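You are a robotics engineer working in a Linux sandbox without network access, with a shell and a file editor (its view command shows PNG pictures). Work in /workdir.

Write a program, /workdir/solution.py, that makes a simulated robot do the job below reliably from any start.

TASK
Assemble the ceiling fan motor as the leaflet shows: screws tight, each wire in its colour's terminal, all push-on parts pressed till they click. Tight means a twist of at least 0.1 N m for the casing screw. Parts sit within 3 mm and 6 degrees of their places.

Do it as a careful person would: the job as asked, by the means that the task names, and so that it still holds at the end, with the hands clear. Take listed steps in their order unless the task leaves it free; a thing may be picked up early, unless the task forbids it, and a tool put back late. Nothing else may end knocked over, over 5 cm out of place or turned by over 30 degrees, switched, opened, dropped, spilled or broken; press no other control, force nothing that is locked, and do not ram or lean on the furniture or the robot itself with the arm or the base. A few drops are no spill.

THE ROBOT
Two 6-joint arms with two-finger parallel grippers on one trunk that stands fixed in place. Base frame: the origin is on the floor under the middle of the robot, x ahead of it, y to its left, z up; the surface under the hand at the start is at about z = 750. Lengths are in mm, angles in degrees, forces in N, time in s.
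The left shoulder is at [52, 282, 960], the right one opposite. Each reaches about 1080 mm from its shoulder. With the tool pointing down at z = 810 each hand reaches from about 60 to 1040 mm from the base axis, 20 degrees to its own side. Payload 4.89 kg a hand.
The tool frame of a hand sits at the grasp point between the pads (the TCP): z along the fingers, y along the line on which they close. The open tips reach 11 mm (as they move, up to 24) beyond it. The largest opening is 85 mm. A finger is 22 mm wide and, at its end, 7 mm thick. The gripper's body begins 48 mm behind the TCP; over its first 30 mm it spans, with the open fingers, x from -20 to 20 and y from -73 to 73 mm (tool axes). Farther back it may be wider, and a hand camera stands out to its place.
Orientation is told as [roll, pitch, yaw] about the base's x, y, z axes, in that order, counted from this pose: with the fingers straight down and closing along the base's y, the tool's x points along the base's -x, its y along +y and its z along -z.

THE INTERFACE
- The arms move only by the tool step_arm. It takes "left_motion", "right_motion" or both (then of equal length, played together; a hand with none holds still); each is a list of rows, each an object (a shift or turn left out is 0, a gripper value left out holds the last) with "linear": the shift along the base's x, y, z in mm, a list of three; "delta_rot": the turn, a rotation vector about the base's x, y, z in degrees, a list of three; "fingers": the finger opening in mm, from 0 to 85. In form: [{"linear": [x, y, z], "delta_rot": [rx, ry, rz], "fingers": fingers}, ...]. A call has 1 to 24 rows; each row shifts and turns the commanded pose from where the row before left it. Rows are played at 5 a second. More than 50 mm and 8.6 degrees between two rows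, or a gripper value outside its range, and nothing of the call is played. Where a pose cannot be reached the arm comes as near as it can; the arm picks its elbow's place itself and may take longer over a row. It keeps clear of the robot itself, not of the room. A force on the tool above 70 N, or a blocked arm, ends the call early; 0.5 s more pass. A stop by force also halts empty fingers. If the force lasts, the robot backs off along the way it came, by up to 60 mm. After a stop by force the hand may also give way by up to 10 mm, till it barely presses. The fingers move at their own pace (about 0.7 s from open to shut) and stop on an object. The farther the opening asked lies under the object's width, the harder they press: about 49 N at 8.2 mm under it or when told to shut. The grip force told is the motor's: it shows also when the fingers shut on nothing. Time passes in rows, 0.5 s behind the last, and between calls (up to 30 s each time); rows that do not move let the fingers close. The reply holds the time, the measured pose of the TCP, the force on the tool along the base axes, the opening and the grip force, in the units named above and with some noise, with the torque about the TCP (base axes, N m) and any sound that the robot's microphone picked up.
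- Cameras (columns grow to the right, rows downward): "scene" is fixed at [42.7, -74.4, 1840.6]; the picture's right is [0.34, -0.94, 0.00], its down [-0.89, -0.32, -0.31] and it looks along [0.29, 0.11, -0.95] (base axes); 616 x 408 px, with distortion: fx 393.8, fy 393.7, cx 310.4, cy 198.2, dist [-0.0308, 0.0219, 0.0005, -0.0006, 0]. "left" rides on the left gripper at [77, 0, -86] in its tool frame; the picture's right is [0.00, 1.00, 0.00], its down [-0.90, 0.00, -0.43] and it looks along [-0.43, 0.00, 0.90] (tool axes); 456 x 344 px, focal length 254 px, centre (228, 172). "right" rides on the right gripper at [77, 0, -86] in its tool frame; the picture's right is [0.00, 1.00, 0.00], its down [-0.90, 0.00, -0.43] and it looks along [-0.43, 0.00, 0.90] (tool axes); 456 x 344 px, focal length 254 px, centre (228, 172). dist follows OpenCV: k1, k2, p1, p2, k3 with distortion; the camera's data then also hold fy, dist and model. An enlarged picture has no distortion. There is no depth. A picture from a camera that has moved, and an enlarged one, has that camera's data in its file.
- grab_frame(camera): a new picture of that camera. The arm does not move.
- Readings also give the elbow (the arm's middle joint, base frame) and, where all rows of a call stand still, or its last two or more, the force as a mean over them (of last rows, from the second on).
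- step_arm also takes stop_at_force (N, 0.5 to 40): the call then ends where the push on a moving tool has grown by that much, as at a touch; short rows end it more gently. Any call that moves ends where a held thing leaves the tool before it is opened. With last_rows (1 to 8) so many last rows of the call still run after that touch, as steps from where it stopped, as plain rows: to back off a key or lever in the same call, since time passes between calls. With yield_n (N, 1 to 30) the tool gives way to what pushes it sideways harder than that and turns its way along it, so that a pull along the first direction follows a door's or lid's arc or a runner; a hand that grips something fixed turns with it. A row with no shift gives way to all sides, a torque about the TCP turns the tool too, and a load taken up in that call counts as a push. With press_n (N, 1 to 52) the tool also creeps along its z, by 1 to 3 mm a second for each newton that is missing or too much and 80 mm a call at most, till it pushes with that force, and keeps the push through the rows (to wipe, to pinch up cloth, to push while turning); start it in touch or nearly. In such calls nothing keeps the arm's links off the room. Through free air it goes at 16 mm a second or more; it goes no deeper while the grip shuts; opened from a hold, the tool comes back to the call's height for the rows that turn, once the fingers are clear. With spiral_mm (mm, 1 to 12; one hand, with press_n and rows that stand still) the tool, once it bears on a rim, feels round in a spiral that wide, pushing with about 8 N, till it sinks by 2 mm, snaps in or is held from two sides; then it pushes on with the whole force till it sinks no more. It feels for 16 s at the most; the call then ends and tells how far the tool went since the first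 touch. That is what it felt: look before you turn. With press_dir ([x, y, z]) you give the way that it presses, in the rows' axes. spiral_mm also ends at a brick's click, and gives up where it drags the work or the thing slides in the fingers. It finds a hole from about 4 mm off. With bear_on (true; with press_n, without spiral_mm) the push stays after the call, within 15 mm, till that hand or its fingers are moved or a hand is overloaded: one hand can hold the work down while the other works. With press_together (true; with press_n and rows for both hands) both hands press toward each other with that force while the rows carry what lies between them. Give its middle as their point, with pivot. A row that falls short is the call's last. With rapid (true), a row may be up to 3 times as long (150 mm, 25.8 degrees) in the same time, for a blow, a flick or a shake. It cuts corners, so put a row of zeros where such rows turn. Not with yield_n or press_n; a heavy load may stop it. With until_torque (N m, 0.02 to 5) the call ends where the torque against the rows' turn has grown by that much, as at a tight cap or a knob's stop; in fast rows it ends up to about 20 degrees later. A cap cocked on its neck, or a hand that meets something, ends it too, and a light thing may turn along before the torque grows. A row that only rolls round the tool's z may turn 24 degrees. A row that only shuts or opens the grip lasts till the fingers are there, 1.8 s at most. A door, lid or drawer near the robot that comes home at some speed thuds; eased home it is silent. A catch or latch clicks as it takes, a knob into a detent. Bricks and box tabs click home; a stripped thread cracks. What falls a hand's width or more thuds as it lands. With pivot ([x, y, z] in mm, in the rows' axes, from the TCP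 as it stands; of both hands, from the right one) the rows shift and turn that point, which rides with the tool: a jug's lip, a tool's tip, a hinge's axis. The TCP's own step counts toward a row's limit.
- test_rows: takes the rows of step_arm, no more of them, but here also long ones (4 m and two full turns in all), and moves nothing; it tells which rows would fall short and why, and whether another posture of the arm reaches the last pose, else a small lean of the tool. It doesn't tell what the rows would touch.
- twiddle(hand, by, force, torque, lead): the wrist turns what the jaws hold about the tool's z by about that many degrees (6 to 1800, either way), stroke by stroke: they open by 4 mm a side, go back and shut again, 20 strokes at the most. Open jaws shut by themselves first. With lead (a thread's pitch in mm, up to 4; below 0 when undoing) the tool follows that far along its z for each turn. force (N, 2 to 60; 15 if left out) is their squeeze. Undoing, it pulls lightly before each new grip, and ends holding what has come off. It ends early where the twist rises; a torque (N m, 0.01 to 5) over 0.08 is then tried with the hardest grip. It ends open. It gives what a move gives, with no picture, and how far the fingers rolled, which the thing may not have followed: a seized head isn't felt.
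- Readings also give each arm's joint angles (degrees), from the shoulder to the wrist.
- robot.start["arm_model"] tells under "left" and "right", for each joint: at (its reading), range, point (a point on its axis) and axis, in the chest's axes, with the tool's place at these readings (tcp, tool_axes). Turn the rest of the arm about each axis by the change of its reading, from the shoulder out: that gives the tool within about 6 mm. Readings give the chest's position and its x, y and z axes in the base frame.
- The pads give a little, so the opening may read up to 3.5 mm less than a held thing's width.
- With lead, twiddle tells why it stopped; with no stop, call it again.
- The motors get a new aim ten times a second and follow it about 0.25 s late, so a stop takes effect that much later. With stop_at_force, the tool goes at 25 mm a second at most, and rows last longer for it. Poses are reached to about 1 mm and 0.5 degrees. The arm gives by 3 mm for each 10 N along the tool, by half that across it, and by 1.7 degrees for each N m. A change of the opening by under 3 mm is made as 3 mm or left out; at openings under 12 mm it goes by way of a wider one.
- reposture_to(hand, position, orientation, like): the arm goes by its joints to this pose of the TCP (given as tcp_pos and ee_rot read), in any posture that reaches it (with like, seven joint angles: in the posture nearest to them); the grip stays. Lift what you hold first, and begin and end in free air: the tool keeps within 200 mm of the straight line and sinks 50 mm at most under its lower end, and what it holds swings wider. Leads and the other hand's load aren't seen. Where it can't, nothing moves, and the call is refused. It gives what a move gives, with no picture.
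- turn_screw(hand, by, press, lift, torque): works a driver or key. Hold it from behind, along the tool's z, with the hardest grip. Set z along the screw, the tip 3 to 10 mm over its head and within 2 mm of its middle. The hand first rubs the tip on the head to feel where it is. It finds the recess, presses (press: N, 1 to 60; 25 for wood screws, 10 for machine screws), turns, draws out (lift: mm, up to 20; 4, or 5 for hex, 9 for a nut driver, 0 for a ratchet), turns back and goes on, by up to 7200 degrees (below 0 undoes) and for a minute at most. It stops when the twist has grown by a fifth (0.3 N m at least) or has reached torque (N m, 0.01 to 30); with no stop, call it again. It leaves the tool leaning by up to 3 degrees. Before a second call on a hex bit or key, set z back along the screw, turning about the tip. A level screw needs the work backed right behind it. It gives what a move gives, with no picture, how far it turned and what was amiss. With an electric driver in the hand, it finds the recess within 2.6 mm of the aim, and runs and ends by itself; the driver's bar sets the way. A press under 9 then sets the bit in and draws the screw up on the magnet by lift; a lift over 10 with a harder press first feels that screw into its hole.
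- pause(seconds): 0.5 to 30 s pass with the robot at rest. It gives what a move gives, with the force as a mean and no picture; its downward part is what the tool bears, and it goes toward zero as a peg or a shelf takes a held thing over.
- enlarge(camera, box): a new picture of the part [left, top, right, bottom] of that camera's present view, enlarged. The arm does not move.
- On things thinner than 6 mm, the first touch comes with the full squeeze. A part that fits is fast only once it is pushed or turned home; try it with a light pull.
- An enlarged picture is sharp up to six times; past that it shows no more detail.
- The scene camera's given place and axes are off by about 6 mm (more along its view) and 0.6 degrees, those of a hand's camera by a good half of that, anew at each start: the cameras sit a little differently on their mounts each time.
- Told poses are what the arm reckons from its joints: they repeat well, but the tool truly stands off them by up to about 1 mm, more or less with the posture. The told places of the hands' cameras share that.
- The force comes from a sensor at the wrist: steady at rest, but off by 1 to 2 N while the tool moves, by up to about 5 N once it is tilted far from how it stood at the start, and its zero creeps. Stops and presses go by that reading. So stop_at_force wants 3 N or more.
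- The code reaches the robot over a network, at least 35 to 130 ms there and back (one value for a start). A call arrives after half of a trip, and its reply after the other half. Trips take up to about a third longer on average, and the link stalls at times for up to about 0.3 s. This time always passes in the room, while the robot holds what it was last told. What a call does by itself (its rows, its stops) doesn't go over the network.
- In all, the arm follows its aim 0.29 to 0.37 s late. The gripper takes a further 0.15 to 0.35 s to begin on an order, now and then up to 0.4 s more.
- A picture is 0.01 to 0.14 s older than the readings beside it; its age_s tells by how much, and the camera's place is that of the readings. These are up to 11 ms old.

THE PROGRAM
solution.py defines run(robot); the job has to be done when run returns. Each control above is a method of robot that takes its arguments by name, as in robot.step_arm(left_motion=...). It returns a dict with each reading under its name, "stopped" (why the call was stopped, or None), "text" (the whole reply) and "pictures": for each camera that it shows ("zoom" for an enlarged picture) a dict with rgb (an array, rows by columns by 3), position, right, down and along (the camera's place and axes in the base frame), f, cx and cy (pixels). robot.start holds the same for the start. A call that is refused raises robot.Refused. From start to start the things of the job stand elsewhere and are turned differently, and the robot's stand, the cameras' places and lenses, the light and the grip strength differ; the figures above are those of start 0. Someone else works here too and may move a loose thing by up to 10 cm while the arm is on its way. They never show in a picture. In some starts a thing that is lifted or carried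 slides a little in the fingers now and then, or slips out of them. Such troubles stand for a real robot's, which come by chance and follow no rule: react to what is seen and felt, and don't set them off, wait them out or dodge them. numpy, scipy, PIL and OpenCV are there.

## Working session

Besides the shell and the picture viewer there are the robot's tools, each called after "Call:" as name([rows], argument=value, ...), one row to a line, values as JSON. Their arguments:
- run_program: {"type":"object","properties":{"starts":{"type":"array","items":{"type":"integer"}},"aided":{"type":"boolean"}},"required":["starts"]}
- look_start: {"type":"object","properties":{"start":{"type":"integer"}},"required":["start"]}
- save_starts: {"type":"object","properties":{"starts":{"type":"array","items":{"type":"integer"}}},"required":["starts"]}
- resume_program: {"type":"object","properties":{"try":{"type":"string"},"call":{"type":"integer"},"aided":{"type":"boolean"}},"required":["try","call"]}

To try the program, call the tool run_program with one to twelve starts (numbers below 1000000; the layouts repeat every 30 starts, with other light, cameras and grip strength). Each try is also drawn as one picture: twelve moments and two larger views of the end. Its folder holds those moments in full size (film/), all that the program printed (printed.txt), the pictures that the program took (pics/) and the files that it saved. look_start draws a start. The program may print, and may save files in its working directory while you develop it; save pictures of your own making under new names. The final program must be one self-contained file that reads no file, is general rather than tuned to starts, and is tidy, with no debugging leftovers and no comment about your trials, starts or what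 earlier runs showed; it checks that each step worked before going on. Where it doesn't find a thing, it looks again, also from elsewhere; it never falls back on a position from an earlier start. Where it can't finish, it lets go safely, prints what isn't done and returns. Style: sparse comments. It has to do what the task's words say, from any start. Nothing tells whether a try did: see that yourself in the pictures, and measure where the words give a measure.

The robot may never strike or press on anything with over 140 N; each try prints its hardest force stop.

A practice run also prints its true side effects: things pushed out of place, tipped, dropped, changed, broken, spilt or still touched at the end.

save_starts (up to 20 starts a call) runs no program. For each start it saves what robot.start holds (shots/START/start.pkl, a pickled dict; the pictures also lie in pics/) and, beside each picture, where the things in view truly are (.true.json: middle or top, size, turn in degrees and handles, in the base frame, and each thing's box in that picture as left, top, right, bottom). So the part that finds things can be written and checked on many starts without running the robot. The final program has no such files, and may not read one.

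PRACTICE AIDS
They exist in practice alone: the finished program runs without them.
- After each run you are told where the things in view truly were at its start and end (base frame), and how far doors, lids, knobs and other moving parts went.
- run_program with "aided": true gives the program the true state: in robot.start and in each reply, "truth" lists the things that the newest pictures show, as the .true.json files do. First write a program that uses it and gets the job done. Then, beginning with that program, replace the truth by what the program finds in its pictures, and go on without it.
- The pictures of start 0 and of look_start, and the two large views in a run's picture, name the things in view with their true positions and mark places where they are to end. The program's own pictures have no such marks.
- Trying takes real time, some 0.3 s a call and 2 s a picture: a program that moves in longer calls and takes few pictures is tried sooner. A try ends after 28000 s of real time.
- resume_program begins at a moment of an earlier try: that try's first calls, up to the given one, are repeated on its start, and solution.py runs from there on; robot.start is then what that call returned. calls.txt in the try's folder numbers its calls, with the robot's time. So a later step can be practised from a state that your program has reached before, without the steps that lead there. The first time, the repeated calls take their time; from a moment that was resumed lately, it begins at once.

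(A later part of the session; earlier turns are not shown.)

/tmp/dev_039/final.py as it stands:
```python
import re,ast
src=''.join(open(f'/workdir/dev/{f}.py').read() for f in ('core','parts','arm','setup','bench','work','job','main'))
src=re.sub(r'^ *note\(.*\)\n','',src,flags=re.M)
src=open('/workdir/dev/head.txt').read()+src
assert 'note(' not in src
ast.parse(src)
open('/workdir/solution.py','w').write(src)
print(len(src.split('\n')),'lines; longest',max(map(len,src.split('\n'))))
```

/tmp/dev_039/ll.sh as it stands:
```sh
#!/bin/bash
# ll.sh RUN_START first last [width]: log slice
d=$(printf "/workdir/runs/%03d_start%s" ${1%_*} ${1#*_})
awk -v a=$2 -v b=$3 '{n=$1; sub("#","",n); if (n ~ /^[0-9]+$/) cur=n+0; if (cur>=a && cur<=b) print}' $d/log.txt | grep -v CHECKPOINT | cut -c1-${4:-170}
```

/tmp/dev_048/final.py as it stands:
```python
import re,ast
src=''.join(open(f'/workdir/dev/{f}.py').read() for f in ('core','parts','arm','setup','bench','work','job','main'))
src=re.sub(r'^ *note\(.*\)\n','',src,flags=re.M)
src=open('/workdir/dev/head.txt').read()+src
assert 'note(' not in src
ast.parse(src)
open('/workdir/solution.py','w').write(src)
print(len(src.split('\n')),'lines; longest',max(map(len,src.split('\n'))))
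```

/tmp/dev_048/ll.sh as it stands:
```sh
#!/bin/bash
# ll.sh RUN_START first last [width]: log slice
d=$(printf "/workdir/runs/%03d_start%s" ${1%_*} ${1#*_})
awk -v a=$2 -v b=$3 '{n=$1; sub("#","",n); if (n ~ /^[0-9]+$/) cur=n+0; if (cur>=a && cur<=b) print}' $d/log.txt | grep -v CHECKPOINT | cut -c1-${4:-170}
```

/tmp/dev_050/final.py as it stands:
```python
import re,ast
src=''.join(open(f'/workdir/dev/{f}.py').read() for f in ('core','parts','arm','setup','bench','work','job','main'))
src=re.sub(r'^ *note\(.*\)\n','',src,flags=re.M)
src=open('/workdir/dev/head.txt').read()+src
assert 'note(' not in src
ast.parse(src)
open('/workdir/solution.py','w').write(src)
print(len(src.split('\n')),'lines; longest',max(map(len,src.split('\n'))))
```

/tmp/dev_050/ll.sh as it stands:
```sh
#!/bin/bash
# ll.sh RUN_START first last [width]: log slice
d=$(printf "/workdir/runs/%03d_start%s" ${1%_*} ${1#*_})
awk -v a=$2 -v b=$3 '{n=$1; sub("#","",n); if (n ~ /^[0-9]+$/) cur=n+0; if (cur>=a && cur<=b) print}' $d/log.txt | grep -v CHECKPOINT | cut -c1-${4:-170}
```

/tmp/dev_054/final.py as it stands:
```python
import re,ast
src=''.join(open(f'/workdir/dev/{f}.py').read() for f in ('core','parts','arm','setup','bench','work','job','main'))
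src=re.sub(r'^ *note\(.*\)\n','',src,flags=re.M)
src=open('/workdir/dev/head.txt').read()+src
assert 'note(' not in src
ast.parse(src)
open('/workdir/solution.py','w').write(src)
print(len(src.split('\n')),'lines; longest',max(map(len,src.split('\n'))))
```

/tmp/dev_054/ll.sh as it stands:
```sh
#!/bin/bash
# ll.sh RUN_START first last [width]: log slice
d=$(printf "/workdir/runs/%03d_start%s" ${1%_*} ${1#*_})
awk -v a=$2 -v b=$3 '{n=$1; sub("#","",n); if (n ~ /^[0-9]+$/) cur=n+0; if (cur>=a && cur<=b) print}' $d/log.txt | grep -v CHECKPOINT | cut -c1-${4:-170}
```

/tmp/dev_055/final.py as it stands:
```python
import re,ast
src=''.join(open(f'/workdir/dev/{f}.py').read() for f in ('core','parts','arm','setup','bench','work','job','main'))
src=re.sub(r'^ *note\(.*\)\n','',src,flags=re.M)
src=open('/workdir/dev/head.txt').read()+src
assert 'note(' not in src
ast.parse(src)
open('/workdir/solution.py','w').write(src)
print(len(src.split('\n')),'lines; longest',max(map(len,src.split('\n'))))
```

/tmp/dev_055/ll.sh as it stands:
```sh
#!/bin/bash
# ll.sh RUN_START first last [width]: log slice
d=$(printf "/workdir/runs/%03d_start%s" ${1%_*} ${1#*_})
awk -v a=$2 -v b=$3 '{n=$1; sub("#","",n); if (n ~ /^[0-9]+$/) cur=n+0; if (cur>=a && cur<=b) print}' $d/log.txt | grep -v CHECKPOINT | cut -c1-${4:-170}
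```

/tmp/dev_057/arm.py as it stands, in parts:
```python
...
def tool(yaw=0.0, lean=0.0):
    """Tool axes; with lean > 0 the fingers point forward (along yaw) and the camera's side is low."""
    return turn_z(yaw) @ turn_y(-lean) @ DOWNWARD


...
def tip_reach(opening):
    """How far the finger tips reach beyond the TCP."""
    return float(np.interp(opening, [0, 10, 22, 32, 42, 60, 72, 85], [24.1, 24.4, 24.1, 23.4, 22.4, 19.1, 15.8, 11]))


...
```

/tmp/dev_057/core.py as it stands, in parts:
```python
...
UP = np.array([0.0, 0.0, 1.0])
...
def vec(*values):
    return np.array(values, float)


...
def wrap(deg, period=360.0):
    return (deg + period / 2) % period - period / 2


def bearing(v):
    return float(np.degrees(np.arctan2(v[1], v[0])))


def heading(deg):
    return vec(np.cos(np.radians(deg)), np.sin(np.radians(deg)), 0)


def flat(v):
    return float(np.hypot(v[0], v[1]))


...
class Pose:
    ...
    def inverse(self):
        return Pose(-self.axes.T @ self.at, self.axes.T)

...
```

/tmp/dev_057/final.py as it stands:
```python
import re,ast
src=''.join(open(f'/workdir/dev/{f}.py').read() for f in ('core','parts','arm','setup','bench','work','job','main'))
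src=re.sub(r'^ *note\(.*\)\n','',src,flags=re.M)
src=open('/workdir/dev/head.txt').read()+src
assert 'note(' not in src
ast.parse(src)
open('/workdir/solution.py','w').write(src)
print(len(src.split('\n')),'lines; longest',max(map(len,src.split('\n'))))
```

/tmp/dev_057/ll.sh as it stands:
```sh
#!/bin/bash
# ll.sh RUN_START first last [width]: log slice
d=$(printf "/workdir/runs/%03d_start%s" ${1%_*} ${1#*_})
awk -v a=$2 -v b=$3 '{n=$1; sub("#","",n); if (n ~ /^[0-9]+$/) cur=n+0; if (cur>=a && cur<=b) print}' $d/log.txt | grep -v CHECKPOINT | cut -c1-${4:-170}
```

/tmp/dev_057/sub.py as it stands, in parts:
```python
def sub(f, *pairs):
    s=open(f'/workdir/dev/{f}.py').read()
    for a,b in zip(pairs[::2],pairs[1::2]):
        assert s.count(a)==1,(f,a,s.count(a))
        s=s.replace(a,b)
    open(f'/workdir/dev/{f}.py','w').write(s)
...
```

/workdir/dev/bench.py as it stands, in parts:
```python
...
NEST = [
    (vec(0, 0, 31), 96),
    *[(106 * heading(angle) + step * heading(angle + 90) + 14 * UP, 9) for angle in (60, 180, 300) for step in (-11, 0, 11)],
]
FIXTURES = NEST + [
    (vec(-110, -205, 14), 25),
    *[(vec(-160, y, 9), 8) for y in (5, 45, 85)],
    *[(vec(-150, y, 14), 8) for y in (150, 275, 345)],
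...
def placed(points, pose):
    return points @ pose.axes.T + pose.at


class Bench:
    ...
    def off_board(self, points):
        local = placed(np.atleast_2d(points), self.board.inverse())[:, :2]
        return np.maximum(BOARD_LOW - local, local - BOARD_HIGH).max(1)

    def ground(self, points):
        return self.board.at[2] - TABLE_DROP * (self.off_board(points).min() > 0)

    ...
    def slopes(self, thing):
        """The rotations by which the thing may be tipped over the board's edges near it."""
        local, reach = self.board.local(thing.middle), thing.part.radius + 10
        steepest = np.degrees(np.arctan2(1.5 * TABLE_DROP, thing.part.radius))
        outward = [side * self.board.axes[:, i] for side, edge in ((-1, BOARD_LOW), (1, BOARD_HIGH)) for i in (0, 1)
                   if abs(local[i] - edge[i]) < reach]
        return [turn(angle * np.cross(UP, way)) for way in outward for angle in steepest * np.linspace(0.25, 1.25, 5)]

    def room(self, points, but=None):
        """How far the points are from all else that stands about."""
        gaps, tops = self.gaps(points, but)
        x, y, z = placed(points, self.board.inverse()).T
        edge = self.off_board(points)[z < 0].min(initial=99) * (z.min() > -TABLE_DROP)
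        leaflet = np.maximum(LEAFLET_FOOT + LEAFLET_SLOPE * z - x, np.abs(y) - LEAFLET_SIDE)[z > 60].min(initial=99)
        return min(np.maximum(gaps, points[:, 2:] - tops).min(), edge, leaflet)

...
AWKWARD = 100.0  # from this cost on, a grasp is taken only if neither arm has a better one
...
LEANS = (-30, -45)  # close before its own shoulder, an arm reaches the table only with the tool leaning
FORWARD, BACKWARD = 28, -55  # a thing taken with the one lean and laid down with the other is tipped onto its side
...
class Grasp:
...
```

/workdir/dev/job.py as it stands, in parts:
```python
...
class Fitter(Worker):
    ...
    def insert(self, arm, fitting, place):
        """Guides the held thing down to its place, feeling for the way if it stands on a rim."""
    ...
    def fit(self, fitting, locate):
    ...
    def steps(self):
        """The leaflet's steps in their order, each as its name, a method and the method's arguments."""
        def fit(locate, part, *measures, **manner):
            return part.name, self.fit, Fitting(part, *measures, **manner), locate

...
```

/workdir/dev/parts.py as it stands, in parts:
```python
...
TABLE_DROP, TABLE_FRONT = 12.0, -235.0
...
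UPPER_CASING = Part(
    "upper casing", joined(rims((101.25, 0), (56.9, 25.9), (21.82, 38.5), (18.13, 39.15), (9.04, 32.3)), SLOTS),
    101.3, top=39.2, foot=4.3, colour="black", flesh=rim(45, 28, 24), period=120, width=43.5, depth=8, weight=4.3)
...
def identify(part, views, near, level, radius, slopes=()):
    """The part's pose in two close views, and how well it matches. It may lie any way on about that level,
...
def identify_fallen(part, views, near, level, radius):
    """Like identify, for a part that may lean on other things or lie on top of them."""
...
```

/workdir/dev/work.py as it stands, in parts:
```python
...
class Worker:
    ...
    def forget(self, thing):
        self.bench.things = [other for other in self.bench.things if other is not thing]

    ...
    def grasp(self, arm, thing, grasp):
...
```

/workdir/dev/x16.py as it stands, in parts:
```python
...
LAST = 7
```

```bash
cd /workdir && cp -r dev /tmp/dev_061 && python3 - <<'E'
import sys; sys.path.insert(0,'dev')
from sub import sub
sub('bench.py' if False else 'dev/bench.py',
'''FIXTURES = NEST + [
    (vec(-110, -205, 14), 25),
''','''STATOR_STAND = [(vec(-110, -205, 12) + 37 * heading(angle), 13) for angle in range(0, 360, 15)]
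FIXTURES = NEST + STATOR_STAND + [
''') if False else None
print(open('dev/sub.py').read())
E
```

```text
def sub(f, *pairs):
    s=open(f'/workdir/dev/{f}.py').read()
    for a,b in zip(pairs[::2],pairs[1::2]):
        assert s.count(a)==1,(f,a,s.count(a))
        s=s.replace(a,b)
    open(f'/workdir/dev/{f}.py','w').write(s)
def anysub(*pairs):
    for a,b in zip(pairs[::2],pairs[1::2]):
        fs=[f for f in ('core','parts','arm','setup','bench','work','job','main') if a in open(f'/workdir/dev/{f}.py').read()]
        assert len(fs)==1,(a,fs)
        sub(fs[0],a,b)
```

```bash
cd /workdir && python3 - <<'E'
import sys; sys.path.insert(0,'dev')
from sub import sub
sub('bench',
'''FIXTURES = NEST + [
    (vec(-110, -205, 14), 25),
''','''STAND_HEIGHT = 12.0
STATOR_STAND = [(vec(-110, -205, STAND_HEIGHT) + 37 * heading(angle), 13) for angle in range(0, 360, 15)]
FIXTURES = NEST + STATOR_STAND + [
''',
'''        return self.board.at[2] - TABLE_DROP * (self.off_board(points).min() > 0)
''','''        local = placed(np.atleast_2d(points), self.board.inverse())[:, :2]
        on_stand = any(np.linalg.norm(local - top[:2], axis=1).min() < radius for top, radius in STATOR_STAND)
        return self.board.at[2] + STAND_HEIGHT * on_stand - TABLE_DROP * (self.off_board(points).min() > 0)
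''',
'if room > -6 and abs(yaw) <= 171:','if room > (-6 if grasp.width else 1) and abs(yaw) <= 171:')
sub('work',
'''        leaning = part.weight > 0 and thing.pose.tilt > 15
        yaws = wrap(leaning * bearing(-thing.pose.axis) + vec(0, 45, -45, 90, -90, 135, -135, 165, -165))
''','''        leaning, inward = part.weight > 0 and thing.pose.tilt > 15, self.casing.at - thing.middle
        under_rim = part.radius < 20 and abs(flat(inward) - UPPER_CASING.radius) < part.radius + 10
        facing = bearing(-thing.pose.axis) if leaning else under_rim * bearing(inward)
        yaws = wrap(facing + vec(0, 45, -45, 90, -90, 135, -135, 165, -165))
''',
'''        where = thing.pose.at, self.bench.ground(thing.middle), 12 + 0.1 * size
        pose, score = identify(part, views, *where, self.bench.slopes(thing))
''','''        where, radius = (thing.pose.at, self.bench.ground(thing.middle)), 12 + 0.1 * size
        pose, score = identify(part, views, *where, radius, self.bench.slopes(thing))
''',
'''            pose, score = max((pose, score), identify_fallen(part, views, *where), key=lambda fit: fit[1])
''','''            others = identify(part, views, *where, radius + 20), identify_fallen(part, views, *where, radius)
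            pose, score = max((pose, score), *others, key=lambda fit: fit[1])
''')
E
cat dev/x16.py; cat dev/build.py; grep -n "CHECKPOINT\|STEP 20\|DROP rubber\|cap slipped" runs/061_start286/log.txt | tail -5 | cut -c1-100;  grep -n "CHECKPOINT" runs/061_start271/log.txt | sed -n 7,9p | cut -c1-100
```

```text
def run(robot):
    import traceback
    key = next((k for k in STATES if robot.start['t'] > 1 and abs(STATES[k][2] - robot.start['t']) < 1.5), None)
    j, first = (restore(robot, STATES[key]), STATES[key][3]) if key else (Fitter(Spy(robot)), 0)
    if not hasattr(j, 'turned'): j.turned = dict.fromkeys(SCREW_YAWS, 0.0)
    if key:
        t = j.leads[UPPER_CASING].pop(0); j.forget(t); j.found_at[UPPER_CASING] = t.pose
    try:
        for i, (name, step, *arguments) in list(enumerate(j.steps()))[first:LAST]:
            if i in SKIP.get(which(robot) if not key else key, ()): continue
            note('STEP', i, name); step(*arguments); checkpoint(j, i + 1)
        note('DONE')
    except Exception as e:
        note('FAILED', repr(e), trace=not isinstance(e, Stuck)); print('FAILED', i, name, repr(e))
        for arm in j.arms: note('view', views=[arm.picture()])
    j.withdraw()
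SKIP = {}
LAST = 7
import sys,glob
# build.py test.py [RUN_START:CALL ...]  -> solution.py
src=''.join(open(f'/workdir/dev/{f}.py').read() for f in ('core','parts','arm','setup','bench','work','job','dbg'))
src+='\nSTATES={}\n'
for a in sys.argv[2:]:
    run,call=a.split(':'); r,s=run.split('_'); call,*t=call.split('@')
    src+=f"STATES[{a!r}]=list({open(f'/workdir/runs/{int(r):03d}_start{s}/state{int(call):04d}.txt').read()})\n"
    if t: src+=f"STATES[{a!r}][2]={t[0]}\n"
import pickle
src+='STARTS='+repr({s:pickle.load(open(f'/workdir/shots/{s}/start.pkl','rb'))['left_tcp_pos'] for s in range(30)})+'''
def which(robot): return min(STARTS,key=lambda s:np.linalg.norm(np.subtract(STARTS[s],robot.start['left_tcp_pos'])))
'''
src+=open('/workdir/dev/'+sys.argv[1]).read()
compile(src,'solution.py','exec')
open('/workdir/solution.py','w').write(src)
1757:#1783 t3346 STEP 20 rubber cap
1774:#1802 t3369 DROP rubber cap 8
1779:#1806 t3377 TROUBLE Trouble('the rubber cap slipped out')
```

```bash
cd /workdir && python3 - <<'E'
s=open('dev/x16.py').read()
s=s.replace("""    if key:
        t = j.leads[UPPER_CASING].pop(0); j.forget(t); j.found_at[UPPER_CASING] = t.pose
""","")
s=s.replace("list(enumerate(j.steps()))[first:LAST]","list(enumerate(j.steps()))[first + 2 * (first > 10):][:1]")
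open('dev/x17.py','w').write(s)
E
ls runs/061_start271/state0[5]* runs/061_start286/state17*; grep "^620 " runs/061_start271/calls.txt; grep "^1806 " runs/061_start286/calls.txt
python3 dev/build.py x17.py 61_271:584@1049 61_286:1783@3377 && echo built
```

```text
runs/061_start271/state0520.txt
runs/061_start271/state0584.txt
runs/061_start286/state1783.txt
620 1049.0 s step_arm
1806 3376.7 s step_arm
built
```

Call:
resume_program(try="061_start271", call=620, aided=true)

```text
start 271: the program ran to its end; ended at 1243 s after 81 calls; force stops 0; side effects: none; picture: runs/062_start271/film.png
truly, at the start (base frame, mm): fan rotor middle [474.0, -205.0, 773.0], turned -90.0 degrees; wound stator middle [304.0, -195.0, 828.0], turned -70.0 degrees; brass spacer middle [220.0, 134.0, 770.0], turned -170.0 degrees; upper fan casing middle [470.0, 376.0, 784.0], turned -179.0 degrees; stop collar middle [264.0, 160.0, 775.0], turned -90.0 degrees; red-sealed bearing middle [264.0, 355.0, 775.0], turned -90.0 degrees; blue-sealed bearing middle [264.0, 285.0, 775.0], turned -90.0 degrees; nylon terminal holder middle [253.0, -22.0, 771.0], turned -29.0 degrees; running capacitor middle [212.0, -329.0, 775.0], turned 17.0 degrees; red wire tail middle [424.0, -320.0, 798.0], turned -90.0 degrees; blue wire tail middle [334.0, -320.0, 798.0], turned -90.0 degrees; black wire tail middle [379.0, -320.0, 798.0], turned -90.0 degrees; rubber shaft cap middle [549.0, -68.0, 770.0], turned 74.0 degrees; red screwdriver middle [379.0, -395.0, 777.0], turned -180.0 degrees; lower fan casing middle [414.0, 10.0, 777.0], turned -90.0 degrees; fan leaflet middle [730.0, 35.0, 883.0], turned -101.0 degrees
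truly, at the end (base frame, mm): wound stator middle [414.0, 10.0, 829.0], turned -70.0 degrees; upper fan casing middle [414.0, 10.0, 811.0], turned 150.0 degrees; stop collar middle [264.0, 160.0, 775.0], turned -90.0 degrees; blue-sealed bearing middle [414.0, 10.0, 831.0], turned -91.0 degrees; casing screw middle [371.0, 85.0, 796.0], turned 37.0 degrees; nylon terminal holder middle [253.0, -22.0, 771.0], turned -29.0 degrees; running capacitor middle [212.0, -329.0, 775.0], turned 17.0 degrees; red wire tail middle [424.0, -320.0, 798.0], turned -90.0 degrees; blue wire tail middle [334.0, -320.0, 798.0], turned -90.0 degrees; black wire tail middle [379.0, -320.0, 798.0], turned -90.0 degrees; rubber shaft cap middle [549.0, -68.0, 770.0], turned 74.0 degrees
```

Call:
resume_program(try="061_start286", call=1806, aided=true)

```text
start 286: the program ran to its end; ended at 4059 s after 311 calls; force stops 0; side effects: fan spacer on the floor; fan screw on the floor; picture: runs/063_start286/film.png
truly, at the start (base frame, mm): fan rotor middle [624.0, -205.0, 773.0], turned -90.0 degrees; wound stator middle [454.0, -195.0, 828.0], turned -70.0 degrees; brass spacer middle [347.0, 139.0, 758.0], turned 168.0 degrees; upper fan casing middle [602.0, 356.0, 784.0], turned -94.0 degrees; stop collar middle [414.0, 160.0, 775.0], turned -90.0 degrees; red-sealed bearing middle [414.0, 355.0, 775.0], turned -90.0 degrees; blue-sealed bearing middle [414.0, 285.0, 775.0], turned -90.0 degrees; casing screw middle [349.0, -3.0, 754.0], turned 32.0 degrees; casing screw middle [349.0, -209.0, 754.0], turned 100.0 degrees; casing screw middle [342.0, -116.0, 754.0], turned 164.0 degrees; nylon terminal holder middle [403.0, -58.0, 771.0], turned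 -78.0 degrees; running capacitor middle [381.0, -372.0, 775.0], turned 161.0 degrees; red wire tail middle [574.0, -320.0, 798.0], turned -90.0 degrees; blue wire tail middle [484.0, -320.0, 798.0], turned -90.0 degrees; black wire tail middle [529.0, -320.0, 798.0], turned -90.0 degrees; rubber shaft cap middle [689.0, -90.0, 770.0], turned 117.0 degrees
truly, at the end (base frame, mm): wound stator middle [566.0, 36.0, 829.0], turned -42.0 degrees; brass spacer middle [416.0, 626.0, 8.0], turned -97.0 degrees; upper fan casing middle [566.0, 36.0, 811.0], turned -88.0 degrees; casing screw middle [653.0, 37.0, 796.0], turned 115.0 degrees; nylon terminal holder middle [566.0, 43.0, 856.0], turned -91.0 degrees; running capacitor middle [567.0, 70.0, 872.0], turned -70.0 degrees; red wire tail middle [550.0, 6.0, 887.0], turned 76.0 degrees; blue wire tail middle [566.0, 6.0, 887.0], turned -166.0 degrees; black wire tail middle [582.0, 5.0, 887.0], turned -89.0 degrees; rubber shaft cap middle [666.0, -2.0, 770.0], turned 147.0 degrees
FAILED 22 rubber cap Stuck('the rubber cap offers no good grip')
```

```bash
cd /workdir; grep "^#" runs/063_start286/log.txt | grep -v "measure\|spot\|motor" | cut -c1-150 | head -50; dev/ll.sh 63_286 0 400 130 | grep -v truth | awk '/pick|nudge/{c++} c>=1&&c<=2' | head -50
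```

```text
#1783 t0 STEP 22 rubber cap
#1794 t3388 inspect rubber cap right <688.4,-48.8,766.0 t90.2 b2 y2.3> 0.01
#1794 t3388 inspect rubber cap right <670.8,-30.8,767.5 t95.4 b-15 y-15.5> 0.06
#1803 t3427 inspect rubber cap right <659.3,-31.3,778.9 t0.9 b-14 y0.0> 0.88
#1804 t3427 pick rubber cap right <659.5,-31.3,795.9 t180.0 b0 y135.0> 24 38 422.98
#1807 t3440 TROUBLE Trouble('a finger met something beside the rubber cap')
#1818 t3454 inspect rubber cap right <659.4,-31.2,779.5 t1.5 b5 y0.0> 0.88
#1819 t3454 pick rubber cap right <659.8,-31.2,796.4 t180.0 b0 y150.0> 24 38 477.97
#1822 t3465 TROUBLE Trouble('a finger met something beside the rubber cap')
#1833 t3478 inspect rubber cap right <659.4,-31.2,779.3 t1.0 b-12 y0.0> 0.89
#1834 t3478 nudge rubber cap right <659.4,-55.2,794.4 t180.0 b0 y180.0> [0.0,1.0,0.0] 571.73
#1844 t3505 inspect rubber cap right <662.2,-17.2,778.7 t0.9 b-3 y-0.0> 0.69
#1845 t3505 pick rubber cap right <662.5,-17.2,795.7 t180.0 b0 y150.0> 24 38 532.74
#1849 t3519 TROUBLE Trouble('a finger met something beside the rubber cap')
#1860 t3533 inspect rubber cap right <662.4,-17.4,779.4 t1.2 b-5 y0.0> 0.68
#1861 t3533 nudge rubber cap right <662.4,-41.4,794.5 t180.0 b0 y180.0> [0.0,1.0,0.0] 584.75
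#1872 t3564 inspect rubber cap right <666.5,-6.4,779.9 t1.8 b20 y0.0> 0.68
#1873 t3564 nudge rubber cap right <672.7,-29.6,795.0 t180.0 b0 y-165.0> [-0.3,1.0,0.0] 594.74
#1883 t3592 inspect rubber cap right <667.2,-2.4,779.6 t1.1 b-5 y0.0> 0.70
#1884 t3592 nudge rubber cap right <688.0,9.6,794.7 t180.0 b0 y120.0> [-0.9,-0.5,-0.0] 599.32
#1889 t3611 TROUBLE Trouble('the rubber cap offers no good grip')
#1901 t3626 inspect rubber cap right <666.4,-4.2,778.8 t1.6 b32 y-0.0> 0.67
#1902 t3626 nudge rubber cap right <678.4,-25.0,793.9 t180.0 b0 y-150.0> [-0.5,0.9,0.0] 608.22
#1912 t3652 inspect rubber cap right <666.6,-3.4,779.0 t1.2 b22 y-0.0> 0.68
#1913 t3652 nudge rubber cap right <689.8,2.9,794.1 t180.0 b0 y105.0> [-1.0,-0.3,-0.0] 610.16
#1925 t3685 inspect rubber cap right <666.1,-4.3,779.7 t1.3 b14 y0.0> 0.68
#1926 t3685 nudge rubber cap right <686.9,-16.3,794.8 t180.0 b0 y-120.0> [-0.9,0.5,0.0] 610.45
#1930 t3701 TROUBLE Trouble('the rubber cap offers no good grip')
#1942 t3717 inspect rubber cap right <665.9,-4.0,779.0 t0.9 b-2 y0.0> 0.69
#1943 t3717 nudge rubber cap right <689.1,-10.2,794.1 t180.0 b0 y-105.0> [-1.0,0.3,0.0] 612.81
#1953 t3740 inspect rubber cap right <665.5,-4.3,778.8 t0.9 b-9 y-0.0> 0.69
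#1954 t3740 nudge rubber cap right <682.4,-21.3,793.9 t180.0 b0 y-135.0> [-0.7,0.7,0.0] 614.62
#1964 t3765 inspect rubber cap right <665.5,-3.8,778.7 t0.8 b-25 y0.0> 0.68
#1965 t3765 nudge rubber cap right <689.5,-3.8,793.8 t180.0 b0 y90.0> [-1.0,-0.0,-0.0] 616.21
#1970 t3785 TROUBLE Trouble('the rubber cap offers no good grip')
#1981 t3801 inspect rubber cap right <665.6,-4.0,779.6 t1.4 b15 y0.0> 0.67
#1982 t3801 nudge rubber cap right <671.8,-27.2,794.7 t180.0 b0 y-165.0> [-0.3,1.0,0.0] 730.59
#1992 t3828 inspect rubber cap right <666.6,-1.4,779.1 t1.8 b39 y-0.0> 0.65
#1993 t3828 nudge rubber cap right <687.4,10.6,794.2 t180.0 b0 y120.0> [-0.9,-0.5,-0.0] 733.19
#2005 t3860 inspect rubber cap right <665.7,-3.8,779.0 t1.0 b9 y-0.0> 0.69
#2006 t3860 nudge rubber cap right <677.7,-24.6,794.1 t180.0 b0 y-150.0> [-0.5,0.9,0.0] 739.18
#2010 t3876 TROUBLE Trouble('the rubber cap offers no good grip')
#2021 t3891 inspect rubber cap right <666.0,-2.7,779.1 t2.4 b43 y-0.0> 0.57
#2022 t3891 nudge rubber cap right <689.2,3.6,794.2 t180.0 b0 y105.0> [-1.0,-0.3,-0.0] 741.72
#2034 t3924 inspect rubber cap right <665.4,-4.3,779.1 t1.3 b19 y-0.0> 0.68
#2035 t3924 nudge rubber cap right <686.2,-16.3,794.2 t180.0 b0 y-120.0> [-0.9,0.5,0.0] 743.53
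#2045 t3948 inspect rubber cap right <665.5,-4.3,779.4 t1.1 b-20 y0.0> 0.68
#2046 t3948 nudge rubber cap right <688.7,-10.5,794.5 t180.0 b0 y-105.0> [-1.0,0.3,0.0] 742.19
#2050 t3963 TROUBLE Trouble('the rubber cap offers no good grip')
#2061 t3978 inspect rubber cap right <665.3,-4.2,779.3 t1.0 b2 y-0.0> 0.68
```

```bash
cd /workdir && python3 - <<'E'
import sys; sys.path.insert(0,'dev')
from sub import sub
sub('bench',
'''    for lean in (FORWARD, *LEANS) if thing.pose.tilt < 20 else (0, FORWARD, *LEANS):
''','''    farthest = 7 if thing.pose.tilt < 20 else max(12, 0.6 * thing.part.extent)
    for lean in (0, FORWARD, *LEANS):
''',
'np.linspace(-1, 1, 13) * max(12, 0.6 * thing.part.extent) if fits','np.linspace(-farthest, farthest, 13) if fits',
'''        cost = 5 * AWKWARD - 2 * min(bench.room(ends, thing) - 30, 0) + 10 * max(0, bench.off_board(ends).min() - 10)
        yield Grasp(Pose(tip + tip_reach(0) * UP, tool(wrap(angle + 90, 180))), 0, 0, cost, final=False)
''','''        room = bench.room(ends, thing)
        cost = 5 * AWKWARD - 2 * min(room - 30, 0) + 10 * max(0, bench.off_board(ends).min() - 10)
        if room > 0:
            yield Grasp(Pose(tip + tip_reach(0) * UP, tool(wrap(angle + 90, 180))), 0, 0, cost, final=False)
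''')
E
python3 dev/build.py x17.py 61_271:584@1049 61_286:1783@3377 && echo built
```

```text
built
```

Call:
resume_program(try="061_start286", call=1806, aided=true)

```text
start 286: the program ran to its end; ended at 3515 s after 67 calls; force stops 0; side effects: fan spacer on the floor; fan screw on the floor; picture: runs/064_start286/film.png
truly, at the start (base frame, mm): fan rotor middle [624.0, -205.0, 773.0], turned -90.0 degrees; wound stator middle [454.0, -195.0, 828.0], turned -70.0 degrees; brass spacer middle [347.0, 139.0, 758.0], turned 168.0 degrees; upper fan casing middle [602.0, 356.0, 784.0], turned -94.0 degrees; stop collar middle [414.0, 160.0, 775.0], turned -90.0 degrees; red-sealed bearing middle [414.0, 355.0, 775.0], turned -90.0 degrees; blue-sealed bearing middle [414.0, 285.0, 775.0], turned -90.0 degrees; casing screw middle [349.0, -3.0, 754.0], turned 32.0 degrees; casing screw middle [349.0, -209.0, 754.0], turned 100.0 degrees; casing screw middle [342.0, -116.0, 754.0], turned 164.0 degrees; nylon terminal holder middle [403.0, -58.0, 771.0], turned -78.0 degrees; running capacitor middle [381.0, -372.0, 775.0], turned 161.0 degrees; red wire tail middle [574.0, -320.0, 798.0], turned -90.0 degrees; blue wire tail middle [484.0, -320.0, 798.0], turned -90.0 degrees; black wire tail middle [529.0, -320.0, 798.0], turned -90.0 degrees; rubber shaft cap middle [689.0, -90.0, 770.0], turned 117.0 degrees
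truly, at the end (base frame, mm): wound stator middle [568.0, 35.0, 829.0], turned -43.0 degrees; brass spacer middle [416.0, 626.0, 8.0], turned -97.0 degrees; upper fan casing middle [568.0, 35.0, 811.0], turned -89.0 degrees; blue-sealed bearing middle [568.0, 35.0, 831.0], turned -59.0 degrees; casing screw middle [524.0, 110.0, 796.0], turned -78.0 degrees; casing screw middle [655.0, 35.0, 796.0], turned 114.0 degrees; nylon terminal holder middle [568.0, 41.0, 856.0], turned -91.0 degrees; running capacitor middle [569.0, 68.0, 873.0], turned -71.0 degrees; red wire tail middle [552.0, 4.0, 887.0], turned 75.0 degrees; blue wire tail middle [568.0, 4.0, 887.0], turned -166.0 degrees; black wire tail middle [584.0, 3.0, 887.0], turned -90.0 degrees; rubber shaft cap middle [568.0, 35.0, 886.0], turned 78.0 degrees
```

```bash
cd /workdir && python3 dev/final.py && (python3 -m pyflakes solution.py 2>&1 | head; python3 -c "
import importlib.util as u
s=u.spec_from_file_location('s','solution.py'); m=u.module_from_spec(s); s.loader.exec_module(m); print(m.run)") && grep -n "open(\|truth\|note\|SPY\|pickle" solution.py; cp solution.py /tmp/solution_065.py; cp -r dev /tmp/dev_065; head -20 solution.py; tail -16 solution.py
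```

```text
2129 lines; longest 133
python3.13: No module named pyflakes
<function run at 0x7f1003bbe020>
"""Assembles the ceiling fan motor with both arms.

The hand cameras find each part by its edges. A part that lies is stood up by passing it from hand to hand; then it is
guided into its place by touch and checked by its click, its height or a second look.
"""

import re
from dataclasses import dataclass, replace
from typing import Callable

import cv2
import numpy as np
from scipy.optimize import least_squares
from scipy.spatial.transform import Rotation

UP = np.array([0.0, 0.0, 1.0])
DOWNWARD = np.diag([-1.0, 1.0, -1.0])

# Bounds on the logarithms of red over green, blue over green, and brightness against the picture's.
COLOURS = {
        for arm in self.arms:
            arm.move(*self.aloft(arm), Pose([430, 360 * arm.sign, 1440], tool()))


def run(robot):
    fitter = Fitter(robot)
    steps = fitter.steps()
    for index, (_, step, *arguments) in enumerate(steps):
        try:
            step(*arguments)
        except Stuck as reason:
            print(f"Stopped because {reason}. Not done: {', '.join(name for name, *_ in steps[index:])}.")
            break
    else:
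        print("The motor is assembled.")
    fitter.withdraw()
```

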